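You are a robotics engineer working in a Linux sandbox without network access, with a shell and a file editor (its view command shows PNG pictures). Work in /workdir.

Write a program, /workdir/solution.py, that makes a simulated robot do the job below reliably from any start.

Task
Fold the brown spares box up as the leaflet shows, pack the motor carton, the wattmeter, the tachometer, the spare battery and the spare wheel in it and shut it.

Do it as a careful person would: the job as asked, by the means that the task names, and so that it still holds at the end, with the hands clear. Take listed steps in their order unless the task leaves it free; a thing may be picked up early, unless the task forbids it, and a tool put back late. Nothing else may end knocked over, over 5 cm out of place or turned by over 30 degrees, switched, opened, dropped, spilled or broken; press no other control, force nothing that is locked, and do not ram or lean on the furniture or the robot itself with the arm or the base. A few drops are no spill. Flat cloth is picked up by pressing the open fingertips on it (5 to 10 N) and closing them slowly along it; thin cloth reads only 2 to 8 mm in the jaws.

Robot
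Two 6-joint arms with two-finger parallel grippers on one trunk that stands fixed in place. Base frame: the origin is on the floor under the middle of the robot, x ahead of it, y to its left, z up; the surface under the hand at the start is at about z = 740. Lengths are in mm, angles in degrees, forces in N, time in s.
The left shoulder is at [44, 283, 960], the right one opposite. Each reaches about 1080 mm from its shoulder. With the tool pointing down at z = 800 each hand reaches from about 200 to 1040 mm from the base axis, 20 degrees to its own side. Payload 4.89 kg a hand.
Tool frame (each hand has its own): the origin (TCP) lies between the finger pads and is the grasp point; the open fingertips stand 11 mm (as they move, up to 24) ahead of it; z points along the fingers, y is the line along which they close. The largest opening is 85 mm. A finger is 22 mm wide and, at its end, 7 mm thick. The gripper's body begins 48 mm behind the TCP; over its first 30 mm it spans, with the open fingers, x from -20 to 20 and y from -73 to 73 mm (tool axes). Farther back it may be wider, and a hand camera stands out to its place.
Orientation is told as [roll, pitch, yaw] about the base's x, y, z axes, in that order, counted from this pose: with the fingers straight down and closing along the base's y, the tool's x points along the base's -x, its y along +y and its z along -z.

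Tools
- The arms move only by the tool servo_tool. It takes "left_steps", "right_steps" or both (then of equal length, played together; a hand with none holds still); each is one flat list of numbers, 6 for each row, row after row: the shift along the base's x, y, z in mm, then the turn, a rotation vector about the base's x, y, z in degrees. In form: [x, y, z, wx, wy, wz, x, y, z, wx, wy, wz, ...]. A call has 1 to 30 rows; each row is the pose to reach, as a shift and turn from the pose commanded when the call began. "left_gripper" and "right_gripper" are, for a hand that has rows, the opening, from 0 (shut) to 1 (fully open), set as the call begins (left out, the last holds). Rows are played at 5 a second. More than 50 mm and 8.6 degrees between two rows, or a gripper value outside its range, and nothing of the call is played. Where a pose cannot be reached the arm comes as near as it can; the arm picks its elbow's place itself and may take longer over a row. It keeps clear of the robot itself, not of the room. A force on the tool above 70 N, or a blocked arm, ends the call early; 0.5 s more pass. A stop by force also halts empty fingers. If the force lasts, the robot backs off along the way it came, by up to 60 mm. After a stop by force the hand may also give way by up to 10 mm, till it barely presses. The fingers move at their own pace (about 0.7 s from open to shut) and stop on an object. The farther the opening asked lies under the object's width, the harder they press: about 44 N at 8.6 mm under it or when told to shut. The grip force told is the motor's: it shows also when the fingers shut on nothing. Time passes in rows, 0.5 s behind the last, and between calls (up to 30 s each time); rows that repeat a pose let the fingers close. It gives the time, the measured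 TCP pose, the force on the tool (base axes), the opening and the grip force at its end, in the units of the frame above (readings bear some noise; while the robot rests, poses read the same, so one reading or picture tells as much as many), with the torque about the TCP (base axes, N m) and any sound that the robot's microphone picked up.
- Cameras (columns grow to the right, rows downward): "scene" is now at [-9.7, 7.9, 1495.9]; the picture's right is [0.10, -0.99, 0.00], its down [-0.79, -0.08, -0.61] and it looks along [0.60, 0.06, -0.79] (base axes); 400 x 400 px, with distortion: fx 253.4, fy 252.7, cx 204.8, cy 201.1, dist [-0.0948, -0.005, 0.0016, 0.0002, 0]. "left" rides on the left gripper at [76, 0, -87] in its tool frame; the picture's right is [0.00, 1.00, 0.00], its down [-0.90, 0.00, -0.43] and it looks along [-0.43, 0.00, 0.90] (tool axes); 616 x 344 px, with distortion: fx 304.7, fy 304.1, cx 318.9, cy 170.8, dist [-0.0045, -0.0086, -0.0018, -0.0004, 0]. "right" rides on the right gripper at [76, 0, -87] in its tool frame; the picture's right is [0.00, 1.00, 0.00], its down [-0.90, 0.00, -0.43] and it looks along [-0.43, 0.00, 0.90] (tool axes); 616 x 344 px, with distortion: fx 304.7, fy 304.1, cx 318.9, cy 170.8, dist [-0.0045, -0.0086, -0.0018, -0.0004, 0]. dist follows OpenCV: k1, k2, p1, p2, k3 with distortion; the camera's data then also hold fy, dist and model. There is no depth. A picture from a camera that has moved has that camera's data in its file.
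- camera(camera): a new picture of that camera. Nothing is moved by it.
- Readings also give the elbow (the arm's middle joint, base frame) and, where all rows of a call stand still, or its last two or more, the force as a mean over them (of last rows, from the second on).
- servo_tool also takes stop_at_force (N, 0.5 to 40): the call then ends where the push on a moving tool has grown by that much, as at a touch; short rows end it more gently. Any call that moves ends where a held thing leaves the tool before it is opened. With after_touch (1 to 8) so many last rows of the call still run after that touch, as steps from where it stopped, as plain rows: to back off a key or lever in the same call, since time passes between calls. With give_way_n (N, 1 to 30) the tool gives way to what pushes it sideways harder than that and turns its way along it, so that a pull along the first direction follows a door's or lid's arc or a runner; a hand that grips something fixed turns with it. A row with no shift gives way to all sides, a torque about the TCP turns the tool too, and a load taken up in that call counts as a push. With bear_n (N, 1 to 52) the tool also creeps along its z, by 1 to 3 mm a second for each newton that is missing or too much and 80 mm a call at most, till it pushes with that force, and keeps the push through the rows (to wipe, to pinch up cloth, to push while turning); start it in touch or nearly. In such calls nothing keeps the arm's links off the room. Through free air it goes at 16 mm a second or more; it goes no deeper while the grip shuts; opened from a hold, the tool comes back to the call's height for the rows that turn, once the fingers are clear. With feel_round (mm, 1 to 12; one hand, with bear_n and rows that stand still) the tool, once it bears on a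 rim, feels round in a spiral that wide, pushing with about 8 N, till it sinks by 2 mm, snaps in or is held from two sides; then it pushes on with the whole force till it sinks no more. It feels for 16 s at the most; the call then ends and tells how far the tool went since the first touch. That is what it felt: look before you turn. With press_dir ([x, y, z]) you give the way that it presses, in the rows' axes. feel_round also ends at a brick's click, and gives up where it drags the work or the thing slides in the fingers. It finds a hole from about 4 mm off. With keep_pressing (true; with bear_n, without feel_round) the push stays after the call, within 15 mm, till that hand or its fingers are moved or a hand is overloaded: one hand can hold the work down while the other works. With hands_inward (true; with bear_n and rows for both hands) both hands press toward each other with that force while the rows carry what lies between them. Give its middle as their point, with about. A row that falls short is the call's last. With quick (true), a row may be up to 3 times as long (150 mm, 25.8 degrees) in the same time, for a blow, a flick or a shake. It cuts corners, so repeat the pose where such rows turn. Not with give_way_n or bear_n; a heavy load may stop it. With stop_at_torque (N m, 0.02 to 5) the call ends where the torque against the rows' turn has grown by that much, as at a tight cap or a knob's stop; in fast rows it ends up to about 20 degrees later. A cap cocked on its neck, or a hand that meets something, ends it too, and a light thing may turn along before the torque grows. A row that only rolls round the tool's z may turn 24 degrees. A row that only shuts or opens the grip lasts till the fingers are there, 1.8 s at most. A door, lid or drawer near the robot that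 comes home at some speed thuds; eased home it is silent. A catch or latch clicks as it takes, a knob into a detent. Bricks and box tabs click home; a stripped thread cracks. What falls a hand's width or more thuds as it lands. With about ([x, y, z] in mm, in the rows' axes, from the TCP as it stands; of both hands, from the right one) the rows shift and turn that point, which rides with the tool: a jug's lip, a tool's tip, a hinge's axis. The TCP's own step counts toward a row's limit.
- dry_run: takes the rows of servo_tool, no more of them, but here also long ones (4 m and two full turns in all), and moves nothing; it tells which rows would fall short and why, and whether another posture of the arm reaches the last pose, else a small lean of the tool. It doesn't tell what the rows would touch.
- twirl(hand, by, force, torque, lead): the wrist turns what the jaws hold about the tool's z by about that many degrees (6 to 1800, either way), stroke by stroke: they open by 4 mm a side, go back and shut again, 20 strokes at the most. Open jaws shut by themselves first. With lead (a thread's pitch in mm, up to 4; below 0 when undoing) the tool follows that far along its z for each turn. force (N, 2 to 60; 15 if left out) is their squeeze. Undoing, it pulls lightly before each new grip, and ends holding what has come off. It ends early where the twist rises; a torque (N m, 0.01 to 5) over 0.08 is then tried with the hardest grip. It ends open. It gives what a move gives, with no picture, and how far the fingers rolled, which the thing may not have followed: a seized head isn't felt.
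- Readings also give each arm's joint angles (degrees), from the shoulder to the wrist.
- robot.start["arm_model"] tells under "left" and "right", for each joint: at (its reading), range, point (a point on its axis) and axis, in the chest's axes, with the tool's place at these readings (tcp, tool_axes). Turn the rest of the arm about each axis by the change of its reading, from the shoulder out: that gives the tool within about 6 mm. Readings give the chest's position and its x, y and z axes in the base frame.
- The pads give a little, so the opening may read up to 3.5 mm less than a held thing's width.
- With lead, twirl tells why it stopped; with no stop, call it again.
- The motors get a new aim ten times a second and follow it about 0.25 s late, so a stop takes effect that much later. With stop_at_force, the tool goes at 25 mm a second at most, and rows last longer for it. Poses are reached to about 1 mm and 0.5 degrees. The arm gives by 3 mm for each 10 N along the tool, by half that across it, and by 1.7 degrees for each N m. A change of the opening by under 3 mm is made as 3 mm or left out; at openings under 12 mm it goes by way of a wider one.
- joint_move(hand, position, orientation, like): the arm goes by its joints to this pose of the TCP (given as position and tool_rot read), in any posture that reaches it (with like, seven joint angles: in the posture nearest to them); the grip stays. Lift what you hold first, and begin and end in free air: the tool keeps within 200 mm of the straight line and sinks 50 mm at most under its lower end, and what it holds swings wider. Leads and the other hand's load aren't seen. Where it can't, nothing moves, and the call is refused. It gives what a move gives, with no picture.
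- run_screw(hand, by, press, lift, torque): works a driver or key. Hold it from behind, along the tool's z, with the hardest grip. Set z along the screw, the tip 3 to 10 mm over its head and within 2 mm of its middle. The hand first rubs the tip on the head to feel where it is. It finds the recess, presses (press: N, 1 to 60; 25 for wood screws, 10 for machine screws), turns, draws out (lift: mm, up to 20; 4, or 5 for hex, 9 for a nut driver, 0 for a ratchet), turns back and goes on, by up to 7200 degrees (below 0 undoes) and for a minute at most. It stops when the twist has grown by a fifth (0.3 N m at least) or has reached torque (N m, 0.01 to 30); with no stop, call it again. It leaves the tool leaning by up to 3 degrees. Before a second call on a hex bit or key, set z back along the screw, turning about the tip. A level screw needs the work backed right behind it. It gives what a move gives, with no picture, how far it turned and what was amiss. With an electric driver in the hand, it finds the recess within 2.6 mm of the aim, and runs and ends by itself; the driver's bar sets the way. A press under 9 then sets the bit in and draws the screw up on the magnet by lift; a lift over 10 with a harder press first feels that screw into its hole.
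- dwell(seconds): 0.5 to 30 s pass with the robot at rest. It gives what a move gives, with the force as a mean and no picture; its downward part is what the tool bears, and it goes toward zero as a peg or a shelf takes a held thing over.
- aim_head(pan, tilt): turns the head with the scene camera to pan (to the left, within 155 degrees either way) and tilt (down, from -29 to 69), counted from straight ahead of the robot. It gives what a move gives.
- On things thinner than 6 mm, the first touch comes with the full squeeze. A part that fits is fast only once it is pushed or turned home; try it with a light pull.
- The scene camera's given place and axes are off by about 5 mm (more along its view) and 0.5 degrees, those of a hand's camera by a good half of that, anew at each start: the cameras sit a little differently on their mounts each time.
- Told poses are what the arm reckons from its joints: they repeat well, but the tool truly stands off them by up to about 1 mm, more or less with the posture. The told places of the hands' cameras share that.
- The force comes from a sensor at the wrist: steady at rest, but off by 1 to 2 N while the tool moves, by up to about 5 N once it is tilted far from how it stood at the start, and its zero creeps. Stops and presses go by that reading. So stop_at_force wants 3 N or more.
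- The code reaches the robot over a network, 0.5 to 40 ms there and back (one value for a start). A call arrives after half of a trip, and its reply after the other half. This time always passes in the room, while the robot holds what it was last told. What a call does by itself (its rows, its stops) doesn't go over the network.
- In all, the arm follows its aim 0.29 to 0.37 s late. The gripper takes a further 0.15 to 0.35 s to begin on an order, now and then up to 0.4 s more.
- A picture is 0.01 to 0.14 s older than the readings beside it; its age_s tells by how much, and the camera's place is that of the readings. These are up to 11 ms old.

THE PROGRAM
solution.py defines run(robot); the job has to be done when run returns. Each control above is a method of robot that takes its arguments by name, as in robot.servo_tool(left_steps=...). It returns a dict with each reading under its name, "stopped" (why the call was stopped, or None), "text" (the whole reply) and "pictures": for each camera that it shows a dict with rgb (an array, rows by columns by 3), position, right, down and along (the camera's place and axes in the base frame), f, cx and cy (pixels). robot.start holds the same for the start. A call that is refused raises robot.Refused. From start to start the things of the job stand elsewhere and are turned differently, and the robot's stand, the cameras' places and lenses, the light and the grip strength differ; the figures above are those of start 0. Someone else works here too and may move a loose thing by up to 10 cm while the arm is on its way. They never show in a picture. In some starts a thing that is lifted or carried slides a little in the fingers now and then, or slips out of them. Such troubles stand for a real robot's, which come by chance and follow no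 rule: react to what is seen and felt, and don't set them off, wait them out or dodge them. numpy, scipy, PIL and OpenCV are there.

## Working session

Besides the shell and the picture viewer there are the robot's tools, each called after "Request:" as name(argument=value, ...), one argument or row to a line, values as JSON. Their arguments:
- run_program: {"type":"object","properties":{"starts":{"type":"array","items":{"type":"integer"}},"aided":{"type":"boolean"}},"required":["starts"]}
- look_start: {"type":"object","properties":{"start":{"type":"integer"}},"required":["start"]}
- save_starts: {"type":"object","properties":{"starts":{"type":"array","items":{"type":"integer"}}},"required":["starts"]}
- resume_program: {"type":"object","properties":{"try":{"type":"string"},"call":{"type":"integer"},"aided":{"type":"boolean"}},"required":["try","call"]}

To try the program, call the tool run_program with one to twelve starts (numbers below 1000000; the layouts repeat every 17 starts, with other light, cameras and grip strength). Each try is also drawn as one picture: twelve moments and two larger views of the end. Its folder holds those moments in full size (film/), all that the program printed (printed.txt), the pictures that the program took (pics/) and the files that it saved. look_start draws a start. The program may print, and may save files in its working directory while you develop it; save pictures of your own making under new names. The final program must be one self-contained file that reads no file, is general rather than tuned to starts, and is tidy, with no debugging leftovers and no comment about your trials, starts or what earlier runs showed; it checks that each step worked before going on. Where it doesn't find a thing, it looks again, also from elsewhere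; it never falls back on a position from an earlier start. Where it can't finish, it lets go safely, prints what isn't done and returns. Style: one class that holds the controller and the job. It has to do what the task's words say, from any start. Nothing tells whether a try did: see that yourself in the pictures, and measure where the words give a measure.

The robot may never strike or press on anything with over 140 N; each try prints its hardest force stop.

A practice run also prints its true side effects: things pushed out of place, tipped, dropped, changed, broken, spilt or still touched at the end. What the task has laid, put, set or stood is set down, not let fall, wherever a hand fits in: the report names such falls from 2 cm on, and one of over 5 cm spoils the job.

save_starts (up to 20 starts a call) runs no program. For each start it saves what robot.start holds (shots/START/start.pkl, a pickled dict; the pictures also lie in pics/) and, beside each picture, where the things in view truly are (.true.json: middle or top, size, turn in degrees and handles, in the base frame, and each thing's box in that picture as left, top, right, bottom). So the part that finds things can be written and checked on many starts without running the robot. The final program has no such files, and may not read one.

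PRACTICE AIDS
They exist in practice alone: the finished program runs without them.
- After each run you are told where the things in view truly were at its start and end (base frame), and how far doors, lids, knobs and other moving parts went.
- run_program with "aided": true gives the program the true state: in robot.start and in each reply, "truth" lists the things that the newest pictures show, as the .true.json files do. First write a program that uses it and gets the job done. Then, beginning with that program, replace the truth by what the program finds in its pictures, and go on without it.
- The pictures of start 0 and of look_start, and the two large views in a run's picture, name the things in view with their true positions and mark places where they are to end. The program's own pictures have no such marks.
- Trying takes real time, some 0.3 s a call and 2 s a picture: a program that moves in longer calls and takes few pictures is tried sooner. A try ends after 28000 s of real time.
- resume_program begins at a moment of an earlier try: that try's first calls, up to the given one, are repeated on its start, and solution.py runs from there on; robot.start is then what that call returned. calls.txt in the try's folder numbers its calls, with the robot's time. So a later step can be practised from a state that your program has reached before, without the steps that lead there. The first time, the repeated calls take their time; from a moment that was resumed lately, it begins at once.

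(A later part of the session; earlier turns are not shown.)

View /workdir/runs/059_start1003/film.png

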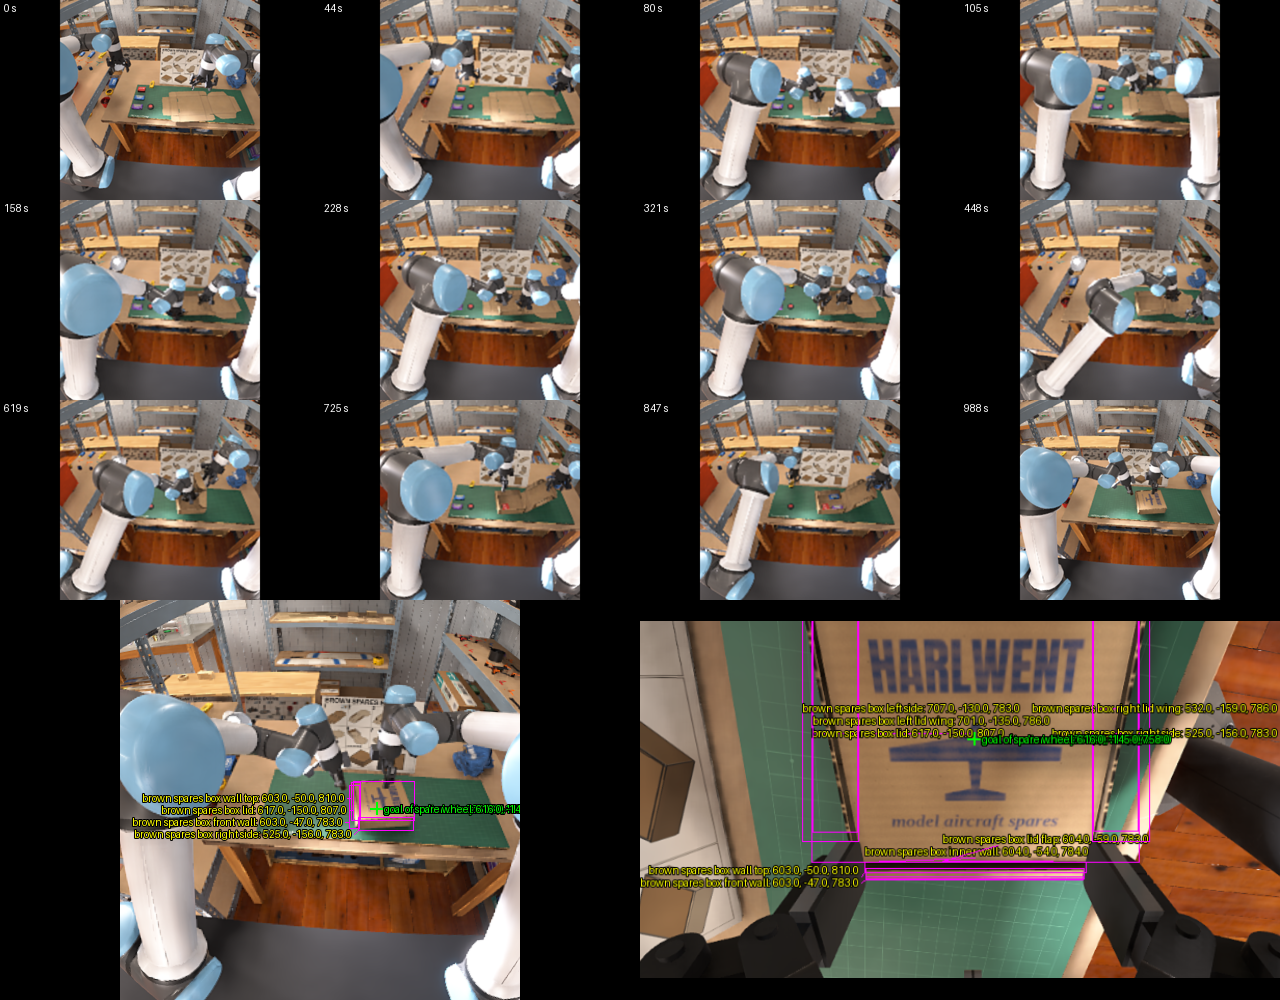

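View /workdir/runs/059_start1002/film.png

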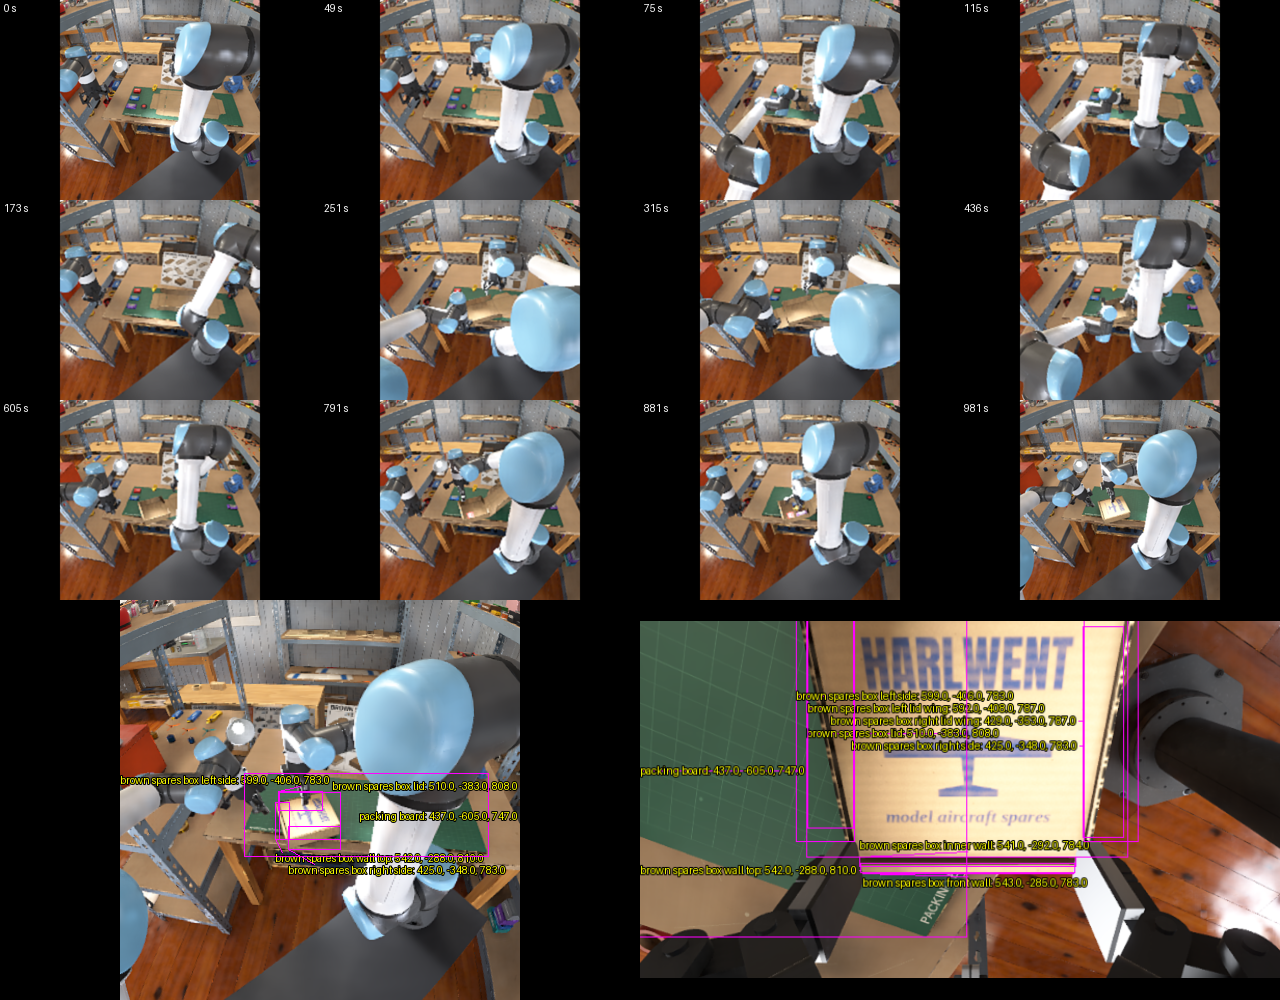

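```bash
cd /workdir && cp solution.py sol/final_059.py; ls runs/059_start1002 runs/059_start1002/film; cat runs/059_start1002/printed.txt | tail -5
```

```text
runs/059_start1002:
calls.txt
film
film.png
pics
printed.txt
solution.py

runs/059_start1002/film:
00_0s.png
01_49s.png
02_75s.png
03_115s.png
04_173s.png
05_251s.png
06_315s.png
07_436s.png
08_605s.png
09_791s.png
10_881s.png
11_981s.png
The box is folded, packed and shut.
```

Request:
run_program(
  starts=[1006,1007,1008,1009,1010,1011],
)

```text
start 1006: the program ran to its end; ended at 860 s after 397 calls; force stops 0; side effects: none; picture: runs/060_start1006/film.png
truly, at the start (base frame, mm): brown spares box middle [687.0, -125.0, 756.0], turned -179.0 degrees; motor carton middle [774.0, 229.0, 766.0], turned -89.0 degrees; brown spares box inside top [687.0, -127.0, 758.0], turned -179.0 degrees; wattmeter middle [684.0, 228.0, 765.0], turned -89.0 degrees; tachometer middle [594.0, 227.0, 765.0], turned -89.0 degrees; spare battery middle [846.0, 131.0, 766.0], turned 56.0 degrees; spare wheel middle [605.0, 129.0, 763.0], turned -89.0 degrees; brown spares box right back ear middle [570.0, -249.0, 756.0], turned to 0.0 degrees (shut 90.0, open 0.0); brown spares box back wall middle [688.0, -249.0, 756.0], turned to -0.0 degrees (shut 90.0, open 0.0); brown spares box right side middle [569.0, -127.0, 756.0], turned to 0.0 degrees (shut 90.0, open 0.0); packing board middle [683.0, -167.0, 747.0], turned -89.0 degrees; brown spares box right lid wing middle [582.0, -371.0, 756.0], turned to 0.0 degrees (shut 90.0, open 0.0); brown spares box lid middle [690.0, -367.0, 756.0], turned to 0.0 degrees (shut 90.0, open 0.0); brown spares box inner wall middle [685.0, 57.0, 756.0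], turned to 0.0 degrees (shut 90.0, open 0.0); brown spares box left back ear middle [806.0, -247.0, 756.0], turned to 0.0 degrees (shut 90.0, open 0.0); brown spares box left side middle [805.0, -124.0, 756.0], turned to 0.0 degrees (shut 90.0, open 0.0)
truly, at the end (base frame, mm): brown spares box middle [686.0, -107.0, 756.0], turned -179.0 degrees; motor carton middle [642.0, -74.0, 769.0], turned 1.0 degrees; brown spares box inside top [686.0, -109.0, 758.0], turned -179.0 degrees; wattmeter middle [744.0, -156.0, 768.0], turned -89.0 degrees; tachometer middle [630.0, -156.0, 768.0], turned 90.0 degrees; spare battery middle [687.0, -147.0, 769.0], turned -89.0 degrees; spare wheel middle [716.0, -64.0, 766.0], turned -120.0 degrees; brown spares box wall top middle [685.0, -14.0, 810.0], turned to 84.3 degrees (shut 90.0, open 0.0); brown spares box lid middle [686.0, -114.0, 808.0], turned to 93.5 degrees (shut 90.0, open 0.0); brown spares box front wall middle [685.0, -11.0, 783.0], turned to 89.5 degrees (shut 90.0, open 0.0); brown spares box inner wall middle [685.0, -18.0, 784.0], turned to 94.9 degrees (shut 90.0, open 0.0); brown spares box lid flap middle [685.0, -22.0, 784.0], turned to 86.3 degrees (shut 90.0, open 0.0); brown spares box right lid wing middle [600.0, -112.0, 787.0], turned to 92.6 degrees (shut 90.0, open 0.0); brown spares box left lid wing middle [772.0, -110.0, 787.0], turned to 94.3 degrees (shut 90.0, open 0.0); brown spares box right side middle [594.0, -109.0, 783.0], turned to 89.5 degrees (shut 90.0, open 0.0); brown spares box left side middle [778.0, -106.0, 783.0], turned to 89.5 degrees (shut 90.0, open 0.0)
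truly, parts that move: brown spares box right back ear turns from 90 (shut) to 0 (open) degrees: 0 at the start, -28.2 to 147.5 on the way, 84.7 at the end; brown spares box back wall turns from 90 (shut) to 0 (open) degrees: -0 at the start, -0 to 90.5 on the way, 35.9 at the end; brown spares box right side turns from 90 (shut) to 0 (open) degrees: 0 at the start, 0 to 147 on the way, 89.5 at the end; brown spares box right lid wing turns from 90 (shut) to 0 (open) degrees: 0 at the start, 0 to 158.6 on the way, 92.6 at the end; brown spares box lid turns from 90 (shut) to 0 (open) degrees: 0 at the start, -0.2 to 93.5 on the way, 93.5 at the end; brown spares box inner wall turns from 90 (shut) to 0 (open) degrees: 0 at the start, 0 to 120.3 on the way, 94.9 at the end; brown spares box left back ear turns from 90 (shut) to 0 (open) degrees: 0 at the start, -27.4 to 146.3 on the way, 84.4 at the end; brown spares box left side turns from 90 (shut) to 0 (open) degrees: 0 at the start, 0 to 146.2 on the way, 89.5 at the end
Trying to pack the wattmeter: the wattmeter was not gripped squarely.
The box is folded, packed and shut.

start 1007: the program ran to its end; ended at 882 s after 395 calls; force stops 0; side effects: none; picture: runs/060_start1007/film.png
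truly, at the start (base frame, mm): brown spares box middle [696.0, -43.0, 756.0], turned -180.0 degrees; motor carton middle [783.0, 311.0, 766.0], turned -90.0 degrees; brown spares box inside top [696.0, -45.0, 758.0], turned -180.0 degrees; wattmeter middle [693.0, 310.0, 765.0], turned -90.0 degrees; tachometer middle [603.0, 309.0, 765.0], turned -90.0 degrees; spare battery middle [871.0, 191.0, 761.0], turned 80.0 degrees; spare wheel middle [614.0, 211.0, 763.0], turned -90.0 degrees; brown spares box right side middle [577.0, -44.0, 756.0], turned to 0.0 degrees (shut 90.0, open 0.0); brown spares box right back ear middle [579.0, -167.0, 756.0], turned to 0.0 degrees (shut 90.0, open 0.0); packing board middle [691.0, -85.0, 747.0], turned -90.0 degrees; brown spares box back wall middle [697.0, -167.0, 756.0], turned to -0.0 degrees (shut 90.0, open 0.0); brown spares box right front ear middle [577.0, 78.0, 756.0], turned to -0.0 degrees (shut 90.0, open 0.0); brown spares box right lid wing middle [590.0, -289.0, 756.0], turned to 0.0 degrees (shut 90.0, open 0.0); brown spares box front wall middle [695.0, 80.0, 756.0], turned to -0.0 degrees (shut 90.0, open 0.0); brown spares box lid middle [698.0, -285.0, 756.0], turned to 0.0 degrees (shut 90.0, open 0.0); brown spares box wall top middle [694.0, 110.0, 756.0], turned to 0.0 degrees (shut 90.0, open 0.0)
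truly, at the end (base frame, mm): brown spares box middle [648.0, -57.0, 756.0], turned -180.0 degrees; motor carton middle [600.0, -25.0, 769.0], turned 180.0 degrees; brown spares box inside top [648.0, -59.0, 758.0], turned -180.0 degrees; wattmeter middle [702.0, -107.0, 768.0], turned -89.0 degrees; tachometer middle [591.0, -105.0, 768.0], turned -91.0 degrees; spare battery middle [651.0, -95.0, 775.0], turned 90.0 degrees; spare wheel middle [676.0, -13.0, 766.0], turned -119.0 degrees; brown spares box wall top middle [648.0, 37.0, 810.0], turned to 85.1 degrees (shut 90.0, open 0.0); brown spares box lid middle [648.0, -64.0, 808.0], turned to 93.2 degrees (shut 90.0, open 0.0); brown spares box front wall middle [648.0, 40.0, 783.0], turned to 89.5 degrees (shut 90.0, open 0.0); brown spares box inner wall middle [648.0, 33.0, 784.0], turned to 94.1 degrees (shut 90.0, open 0.0); brown spares box lid flap middle [648.0, 28.0, 785.0], turned to 86.6 degrees (shut 90.0, open 0.0); brown spares box left lid wing middle [733.0, -61.0, 787.0], turned to 95.7 degrees (shut 90.0, open 0.0); brown spares box right lid wing middle [561.0, -61.0, 787.0], turned to 91.1 degrees (shut 90.0, open 0.0); brown spares box right side middle [556.0, -57.0, 783.0], turned to 89.4 degrees (shut 90.0, open 0.0); brown spares box left side middle [739.0, -57.0, 783.0], turned to 89.4 degrees (shut 90.0, open 0.0)
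truly, parts that move: brown spares box right side turns from 90 (shut) to 0 (open) degrees: 0 at the start, 0 to 146 on the way, 89.4 at the end; brown spares box right back ear turns from 90 (shut) to 0 (open) degrees: 0 at the start, -27 to 149.1 on the way, 85.1 at the end; brown spares box back wall turns from 90 (shut) to 0 (open) degrees: -0 at the start, -0 to 90.5 on the way, 36 at the end; brown spares box right front ear turns from 90 (shut) to 0 (open) degrees: -0 at the start, -27.1 to 149.7 on the way, 89.6 at the end; brown spares box right lid wing turns from 90 (shut) to 0 (open) degrees: 0 at the start, 0 to 156.1 on the way, 91.1 at the end; brown spares box front wall turns from 90 (shut) to 0 (open) degrees: -0 at the start, -0 to 93.2 on the way, 89.5 at the end; brown spares box lid turns from 90 (shut) to 0 (open) degrees: 0 at the start, -0.1 to 93.2 on the way, 93.2 at the end; brown spares box wall top turns from 90 (shut) to 0 (open) degrees: 0 at the start, 0 to 86.1 on the way, 85.1 at the end
The box is folded, packed and shut.

start 1008: the program ran to its end; ended at 878 s after 404 calls; force stops 0; side effects: none; picture: runs/060_start1008/film.png
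truly, at the start (base frame, mm): brown spares box middle [677.0, 57.0, 756.0], turned 180.0 degrees; motor carton middle [769.0, 409.0, 766.0], turned -90.0 degrees; brown spares box inside top [677.0, 55.0, 758.0], turned 180.0 degrees; wattmeter middle [679.0, 410.0, 765.0], turned -90.0 degrees; tachometer middle [589.0, 411.0, 765.0], turned -90.0 degrees; spare battery middle [827.0, 286.0, 766.0], turned -32.0 degrees; spare wheel middle [599.0, 313.0, 763.0], turned -90.0 degrees; brown spares box right side middle [558.0, 58.0, 756.0], turned to 0.0 degrees (shut 90.0, open 0.0); brown spares box right back ear middle [558.0, -65.0, 756.0], turned to 0.0 degrees (shut 90.0, open 0.0); brown spares box right front ear middle [560.0, 180.0, 756.0], turned to -0.0 degrees (shut 90.0, open 0.0); packing board middle [671.0, 15.0, 747.0], turned -90.0 degrees; brown spares box back wall middle [676.0, -66.0, 756.0], turned to -0.0 degrees (shut 90.0, open 0.0); brown spares box right lid wing middle [567.0, -187.0, 756.0], turned to 0.0 degrees (shut 90.0, open 0.0); brown spares box front wall middle [678.0, 180.0, 756.0], turned to -0.0 degrees (shut 90.0, open 0.0); brown spares box wall top middle [678.0, 210.0, 756.0], turned to -0.0 degrees (shut 90.0, open 0.0); brown spares box inner wall middle [678.0, 239.0, 756.0], turned to 0.0 degrees (shut 90.0, open 0.0)
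truly, at the end (base frame, mm): brown spares box middle [677.0, 92.0, 756.0], turned 179.0 degrees; motor carton middle [630.0, 124.0, 769.0], turned 0.0 degrees; brown spares box inside top [677.0, 90.0, 758.0], turned 179.0 degrees; wattmeter middle [732.0, 42.0, 768.0], turned -90.0 degrees; tachometer middle [619.0, 44.0, 768.0], turned -92.0 degrees; spare battery middle [676.0, 46.0, 769.0], turned -91.0 degrees; spare wheel middle [707.0, 137.0, 766.0], turned -120.0 degrees; brown spares box wall top middle [678.0, 186.0, 810.0], turned to 85.5 degrees (shut 90.0, open 0.0); brown spares box lid middle [676.0, 85.0, 808.0], turned to 93.5 degrees (shut 90.0, open 0.0); brown spares box front wall middle [678.0, 189.0, 783.0], turned to 89.5 degrees (shut 90.0, open 0.0); brown spares box inner wall middle [678.0, 182.0, 784.0], turned to 93.7 degrees (shut 90.0, open 0.0); brown spares box left lid wing middle [762.0, 87.0, 787.0], turned to 95.1 degrees (shut 90.0, open 0.0); brown spares box right lid wing middle [590.0, 89.0, 787.0], turned to 92.5 degrees (shut 90.0, open 0.0); brown spares box right side middle [585.0, 93.0, 783.0], turned to 89.5 degrees (shut 90.0, open 0.0); brown spares box left side middle [768.0, 91.0, 783.0], turned to 89.5 degrees (shut 90.0, open 0.0); brown spares box back wall middle [675.0, -6.0, 783.0], turned to 87.7 degrees (shut 90.0, open 0.0)
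truly, parts that move: brown spares box right side turns from 90 (shut) to 0 (open) degrees: 0 at the start, 0 to 146.6 on the way, 89.5 at the end; brown spares box right back ear turns from 90 (shut) to 0 (open) degrees: 0 at the start, -27.9 to 148 on the way, 85 at the end; brown spares box right front ear turns from 90 (shut) to 0 (open) degrees: -0 at the start, -27.9 to 149.7 on the way, 89.6 at the end; brown spares box back wall turns from 90 (shut) to 0 (open) degrees: -0 at the start, -0.1 to 90.5 on the way, 87.7 at the end; brown spares box right lid wing turns from 90 (shut) to 0 (open) degrees: 0 at the start, 0 to 158.5 on the way, 92.5 at the end; brown spares box front wall turns from 90 (shut) to 0 (open) degrees: -0 at the start, -0 to 93.1 on the way, 89.5 at the end; brown spares box wall top turns from 90 (shut) to 0 (open) degrees: -0 at the start, -0 to 86.3 on the way, 85.5 at the end; brown spares box inner wall turns from 90 (shut) to 0 (open) degrees: 0 at the start, 0 to 120.2 on the way, 93.7 at the end
Trying to pack the spare battery: the spare battery was not gripped squarely.
The box is folded, packed and shut.

start 1009: the program ran to its end; ended at 869 s after 395 calls; force stops 0; side effects: none; picture: runs/060_start1009/film.png
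truly, at the start (base frame, mm): brown spares box middle [735.0, 26.0, 756.0], turned 180.0 degrees; motor carton middle [826.0, 379.0, 766.0], turned -90.0 degrees; brown spares box inside top [735.0, 25.0, 758.0], turned 180.0 degrees; wattmeter middle [736.0, 380.0, 765.0], turned -90.0 degrees; tachometer middle [646.0, 380.0, 765.0], turned -90.0 degrees; spare battery middle [824.0, 288.0, 766.0], turned -104.0 degrees; spare wheel middle [656.0, 282.0, 763.0], turned -90.0 degrees; brown spares box right front ear middle [617.0, 149.0, 756.0], turned to -0.0 degrees (shut 90.0, open 0.0); brown spares box right back ear middle [616.0, -96.0, 756.0], turned to 0.0 degrees (shut 90.0, open 0.0); brown spares box right side middle [617.0, 27.0, 756.0], turned to 0.0 degrees (shut 90.0, open 0.0); brown spares box inner wall middle [735.0, 209.0, 756.0], turned to 0.0 degrees (shut 90.0, open 0.0); brown spares box right lid wing middle [626.0, -218.0, 756.0], turned to 0.0 degrees (shut 90.0, open 0.0); brown spares box wall top middle [735.0, 180.0, 756.0], turned to -0.0 degrees (shut 90.0, open 0.0); brown spares box back wall middle [734.0, -97.0, 756.0], turned to -0.0 degrees (shut 90.0, open 0.0); brown spares box front wall middle [735.0, 150.0, 756.0], turned to -0.0 degrees (shut 90.0, open 0.0); packing board middle [730.0, -15.0, 747.0], turned -90.0 degrees
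truly, at the end (base frame, mm): brown spares box middle [687.0, 62.0, 756.0], turned 179.0 degrees; motor carton middle [644.0, 95.0, 769.0], turned 0.0 degrees; brown spares box inside top [687.0, 60.0, 758.0], turned 179.0 degrees; wattmeter middle [743.0, 11.0, 768.0], turned -90.0 degrees; tachometer middle [629.0, 14.0, 768.0], turned -92.0 degrees; spare battery middle [685.0, 15.0, 769.0], turned -91.0 degrees; spare wheel middle [718.0, 105.0, 766.0], turned -121.0 degrees; brown spares box wall top middle [689.0, 155.0, 810.0], turned to 84.7 degrees (shut 90.0, open 0.0); brown spares box lid middle [687.0, 55.0, 808.0], turned to 93.3 degrees (shut 90.0, open 0.0); brown spares box front wall middle [689.0, 158.0, 783.0], turned to 89.5 degrees (shut 90.0, open 0.0); brown spares box inner wall middle [689.0, 151.0, 784.0], turned to 94.5 degrees (shut 90.0, open 0.0); brown spares box lid flap middle [689.0, 147.0, 784.0], turned to 86.5 degrees (shut 90.0, open 0.0); brown spares box left lid wing middle [772.0, 56.0, 787.0], turned to 94.7 degrees (shut 90.0, open 0.0); brown spares box right lid wing middle [600.0, 59.0, 787.0], turned to 91.2 degrees (shut 90.0, open 0.0); brown spares box right side middle [595.0, 63.0, 783.0], turned to 89.5 degrees (shut 90.0, open 0.0); brown spares box left side middle [779.0, 60.0, 783.0], turned to 89.5 degrees (shut 90.0, open 0.0)
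truly, parts that move: brown spares box right front ear turns from 90 (shut) to 0 (open) degrees: -0 at the start, -27.9 to 148.3 on the way, 89.6 at the end; brown spares box right back ear turns from 90 (shut) to 0 (open) degrees: 0 at the start, -27.9 to 148.6 on the way, 84.7 at the end; brown spares box right side turns from 90 (shut) to 0 (open) degrees: 0 at the start, 0 to 146.6 on the way, 89.5 at the end; brown spares box inner wall turns from 90 (shut) to 0 (open) degrees: 0 at the start, 0 to 121.7 on the way, 94.5 at the end; brown spares box right lid wing turns from 90 (shut) to 0 (open) degrees: 0 at the start, 0 to 156.4 on the way, 91.2 at the end; brown spares box wall top turns from 90 (shut) to 0 (open) degrees: -0 at the start, -0 to 85.5 on the way, 84.7 at the end; brown spares box back wall turns from 90 (shut) to 0 (open) degrees: -0 at the start, -0.2 to 86.6 on the way, 34.3 at the end; brown spares box front wall turns from 90 (shut) to 0 (open) degrees: -0 at the start, -0 to 93.5 on the way, 89.5 at the end
The box is folded, packed and shut.

start 1010: the program ran to its end; ended at 888 s after 399 calls; force stops 0; side effects: none; picture: runs/060_start1010/film.png
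truly, at the start (base frame, mm): brown spares box middle [743.0, -117.0, 756.0], turned -180.0 degrees; motor carton middle [832.0, 236.0, 766.0], turned -90.0 degrees; brown spares box inside top [743.0, -119.0, 758.0], turned -180.0 degrees; wattmeter middle [742.0, 236.0, 765.0], turned -90.0 degrees; tachometer middle [652.0, 236.0, 765.0], turned -90.0 degrees; spare battery middle [805.0, 141.0, 766.0], turned 0.0 degrees; spare wheel middle [662.0, 138.0, 763.0], turned -90.0 degrees; brown spares box right side middle [625.0, -117.0, 756.0], turned to 0.0 degrees (shut 90.0, open 0.0); brown spares box right back ear middle [625.0, -240.0, 756.0], turned to 0.0 degrees (shut 90.0, open 0.0); brown spares box right front ear middle [625.0, 5.0, 756.0], turned to -0.0 degrees (shut 90.0, open 0.0); packing board middle [738.0, -159.0, 747.0], turned -90.0 degrees; brown spares box back wall middle [743.0, -240.0, 756.0], turned to -0.0 degrees (shut 90.0, open 0.0); brown spares box right lid wing middle [635.0, -362.0, 756.0], turned to 0.0 degrees (shut 90.0, open 0.0); brown spares box front wall middle [743.0, 6.0, 756.0], turned to -0.0 degrees (shut 90.0, open 0.0); brown spares box wall top middle [743.0, 36.0, 756.0], turned to -0.0 degrees (shut 90.0, open 0.0); brown spares box inner wall middle [743.0, 66.0, 756.0], turned to 0.0 degrees (shut 90.0, open 0.0)
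truly, at the end (base frame, mm): brown spares box middle [694.0, -97.0, 756.0], turned 180.0 degrees; motor carton middle [651.0, -62.0, 769.0], turned 0.0 degrees; brown spares box inside top [694.0, -99.0, 758.0], turned 180.0 degrees; wattmeter middle [751.0, -144.0, 768.0], turned 91.0 degrees; tachometer middle [638.0, -141.0, 768.0], turned 88.0 degrees; spare battery middle [694.0, -141.0, 769.0], turned -90.0 degrees; spare wheel middle [726.0, -53.0, 766.0], turned -120.0 degrees; brown spares box wall top middle [695.0, -3.0, 810.0], turned to 87.0 degrees (shut 90.0, open 0.0); brown spares box lid middle [694.0, -104.0, 807.0], turned to 93.4 degrees (shut 90.0, open 0.0); brown spares box front wall middle [695.0, 0.0, 783.0], turned to 89.5 degrees (shut 90.0, open 0.0); brown spares box inner wall middle [695.0, -7.0, 784.0], turned to 92.2 degrees (shut 90.0, open 0.0); brown spares box lid flap middle [695.0, -12.0, 783.0], turned to 86.4 degrees (shut 90.0, open 0.0); brown spares box left lid wing middle [779.0, -101.0, 786.0], turned to 95.6 degrees (shut 90.0, open 0.0); brown spares box right lid wing middle [608.0, -100.0, 786.0], turned to 92.9 degrees (shut 90.0, open 0.0); brown spares box left side middle [786.0, -97.0, 783.0], turned to 89.5 degrees (shut 90.0, open 0.0); brown spares box right side middle [602.0, -97.0, 783.0], turned to 89.5 degrees (shut 90.0, open 0.0)
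truly, parts that move: brown spares box right side turns from 90 (shut) to 0 (open) degrees: 0 at the start, 0 to 148.5 on the way, 89.5 at the end; brown spares box right back ear turns from 90 (shut) to 0 (open) degrees: 0 at the start, -34.7 to 148.8 on the way, 85.1 at the end; brown spares box right front ear turns from 90 (shut) to 0 (open) degrees: -0 at the start, -34.8 to 146.2 on the way, 89.6 at the end; brown spares box back wall turns from 90 (shut) to 0 (open) degrees: -0 at the start, -0 to 90.2 on the way, 34.6 at the end; brown spares box right lid wing turns from 90 (shut) to 0 (open) degrees: 0 at the start, 0 to 159.2 on the way, 92.9 at the end; brown spares box front wall turns from 90 (shut) to 0 (open) degrees: -0 at the start, -0 to 92.7 on the way, 89.5 at the end; brown spares box wall top turns from 90 (shut) to 0 (open) degrees: -0 at the start, -0 to 87.6 on the way, 87 at the end; brown spares box inner wall turns from 90 (shut) to 0 (open) degrees: 0 at the start, 0 to 120.8 on the way, 92.2 at the end
The box is folded, packed and shut.

start 1011: the program ran to its end; ended at 831 s after 371 calls; force stops 0; side effects: none; picture: runs/060_start1011/film.png
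truly, at the start (base frame, mm): brown spares box middle [639.0, -103.0, 756.0], turned 178.0 degrees; motor carton middle [738.0, 248.0, 766.0], turned -92.0 degrees; brown spares box inside top [639.0, -105.0, 758.0], turned 178.0 degrees; wattmeter middle [648.0, 250.0, 765.0], turned -92.0 degrees; tachometer middle [558.0, 252.0, 765.0], turned -92.0 degrees; spare battery middle [756.0, 137.0, 766.0], turned -21.0 degrees; spare wheel middle [566.0, 154.0, 763.0], turned -92.0 degrees; brown spares box right side middle [521.0, -100.0, 756.0], turned to 0.0 degrees (shut 90.0, open 0.0); brown spares box right back ear middle [518.0, -223.0, 756.0], turned to 0.0 degrees (shut 90.0, open 0.0); packing board middle [633.0, -145.0, 747.0], turned -92.0 degrees; brown spares box back wall middle [636.0, -226.0, 756.0], turned to -0.0 degrees (shut 90.0, open 0.0); brown spares box right front ear middle [524.0, 22.0, 756.0], turned to -0.0 degrees (shut 90.0, open 0.0); brown spares box front wall middle [642.0, 20.0, 756.0], turned to -0.0 degrees (shut 90.0, open 0.0); brown spares box inner wall middle [644.0, 79.0, 756.0], turned to 0.0 degrees (shut 90.0, open 0.0); brown spares box wall top middle [643.0, 50.0, 756.0], turned to -0.0 degrees (shut 90.0, open 0.0); brown spares box left side middle [757.0, -106.0, 756.0], turned to 0.0 degrees (shut 90.0, open 0.0)
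truly, at the end (base frame, mm): brown spares box middle [657.0, -109.0, 756.0], turned 179.0 degrees; motor carton middle [611.0, -76.0, 769.0], turned 179.0 degrees; brown spares box inside top [657.0, -111.0, 758.0], turned 179.0 degrees; wattmeter middle [713.0, -158.0, 768.0], turned -90.0 degrees; tachometer middle [600.0, -157.0, 768.0], turned -92.0 degrees; spare battery middle [657.0, -155.0, 769.0], turned -91.0 degrees; spare wheel middle [688.0, -64.0, 766.0], turned -122.0 degrees; brown spares box wall top middle [659.0, -15.0, 810.0], turned to 85.4 degrees (shut 90.0, open 0.0); brown spares box lid middle [657.0, -115.0, 808.0], turned to 92.7 degrees (shut 90.0, open 0.0); brown spares box front wall middle [659.0, -12.0, 783.0], turned to 89.5 degrees (shut 90.0, open 0.0); brown spares box inner wall middle [658.0, -19.0, 784.0], turned to 93.8 degrees (shut 90.0, open 0.0); brown spares box lid flap middle [658.0, -23.0, 784.0], turned to 87.3 degrees (shut 90.0, open 0.0); brown spares box left lid wing middle [743.0, -113.0, 787.0], turned to 94.6 degrees (shut 90.0, open 0.0); brown spares box right lid wing middle [572.0, -111.0, 787.0], turned to 93.8 degrees (shut 90.0, open 0.0); brown spares box left side middle [749.0, -110.0, 783.0], turned to 89.4 degrees (shut 90.0, open 0.0); brown spares box right side middle [566.0, -108.0, 783.0], turned to 89.4 degrees (shut 90.0, open 0.0)
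truly, parts that move: brown spares box right side turns from 90 (shut) to 0 (open) degrees: 0 at the start, 0 to 147 on the way, 89.4 at the end; brown spares box right back ear turns from 90 (shut) to 0 (open) degrees: 0 at the start, -28.1 to 148.7 on the way, 84.7 at the end; brown spares box back wall turns from 90 (shut) to 0 (open) degrees: -0 at the start, -0 to 90.5 on the way, 36.1 at the end; brown spares box right front ear turns from 90 (shut) to 0 (open) degrees: -0 at the start, -28.1 to 149.6 on the way, 89.6 at the end; brown spares box front wall turns from 90 (shut) to 0 (open) degrees: -0 at the start, -0 to 93.3 on the way, 89.5 at the end; brown spares box inner wall turns from 90 (shut) to 0 (open) degrees: 0 at the start, 0 to 121.4 on the way, 93.8 at the end; brown spares box wall top turns from 90 (shut) to 0 (open) degrees: -0 at the start, -0 to 86.1 on the way, 85.4 at the end; brown spares box left side turns from 90 (shut) to 0 (open) degrees: 0 at the start, 0 to 145.3 on the way, 89.4 at the end
The box is folded, packed and shut.
```

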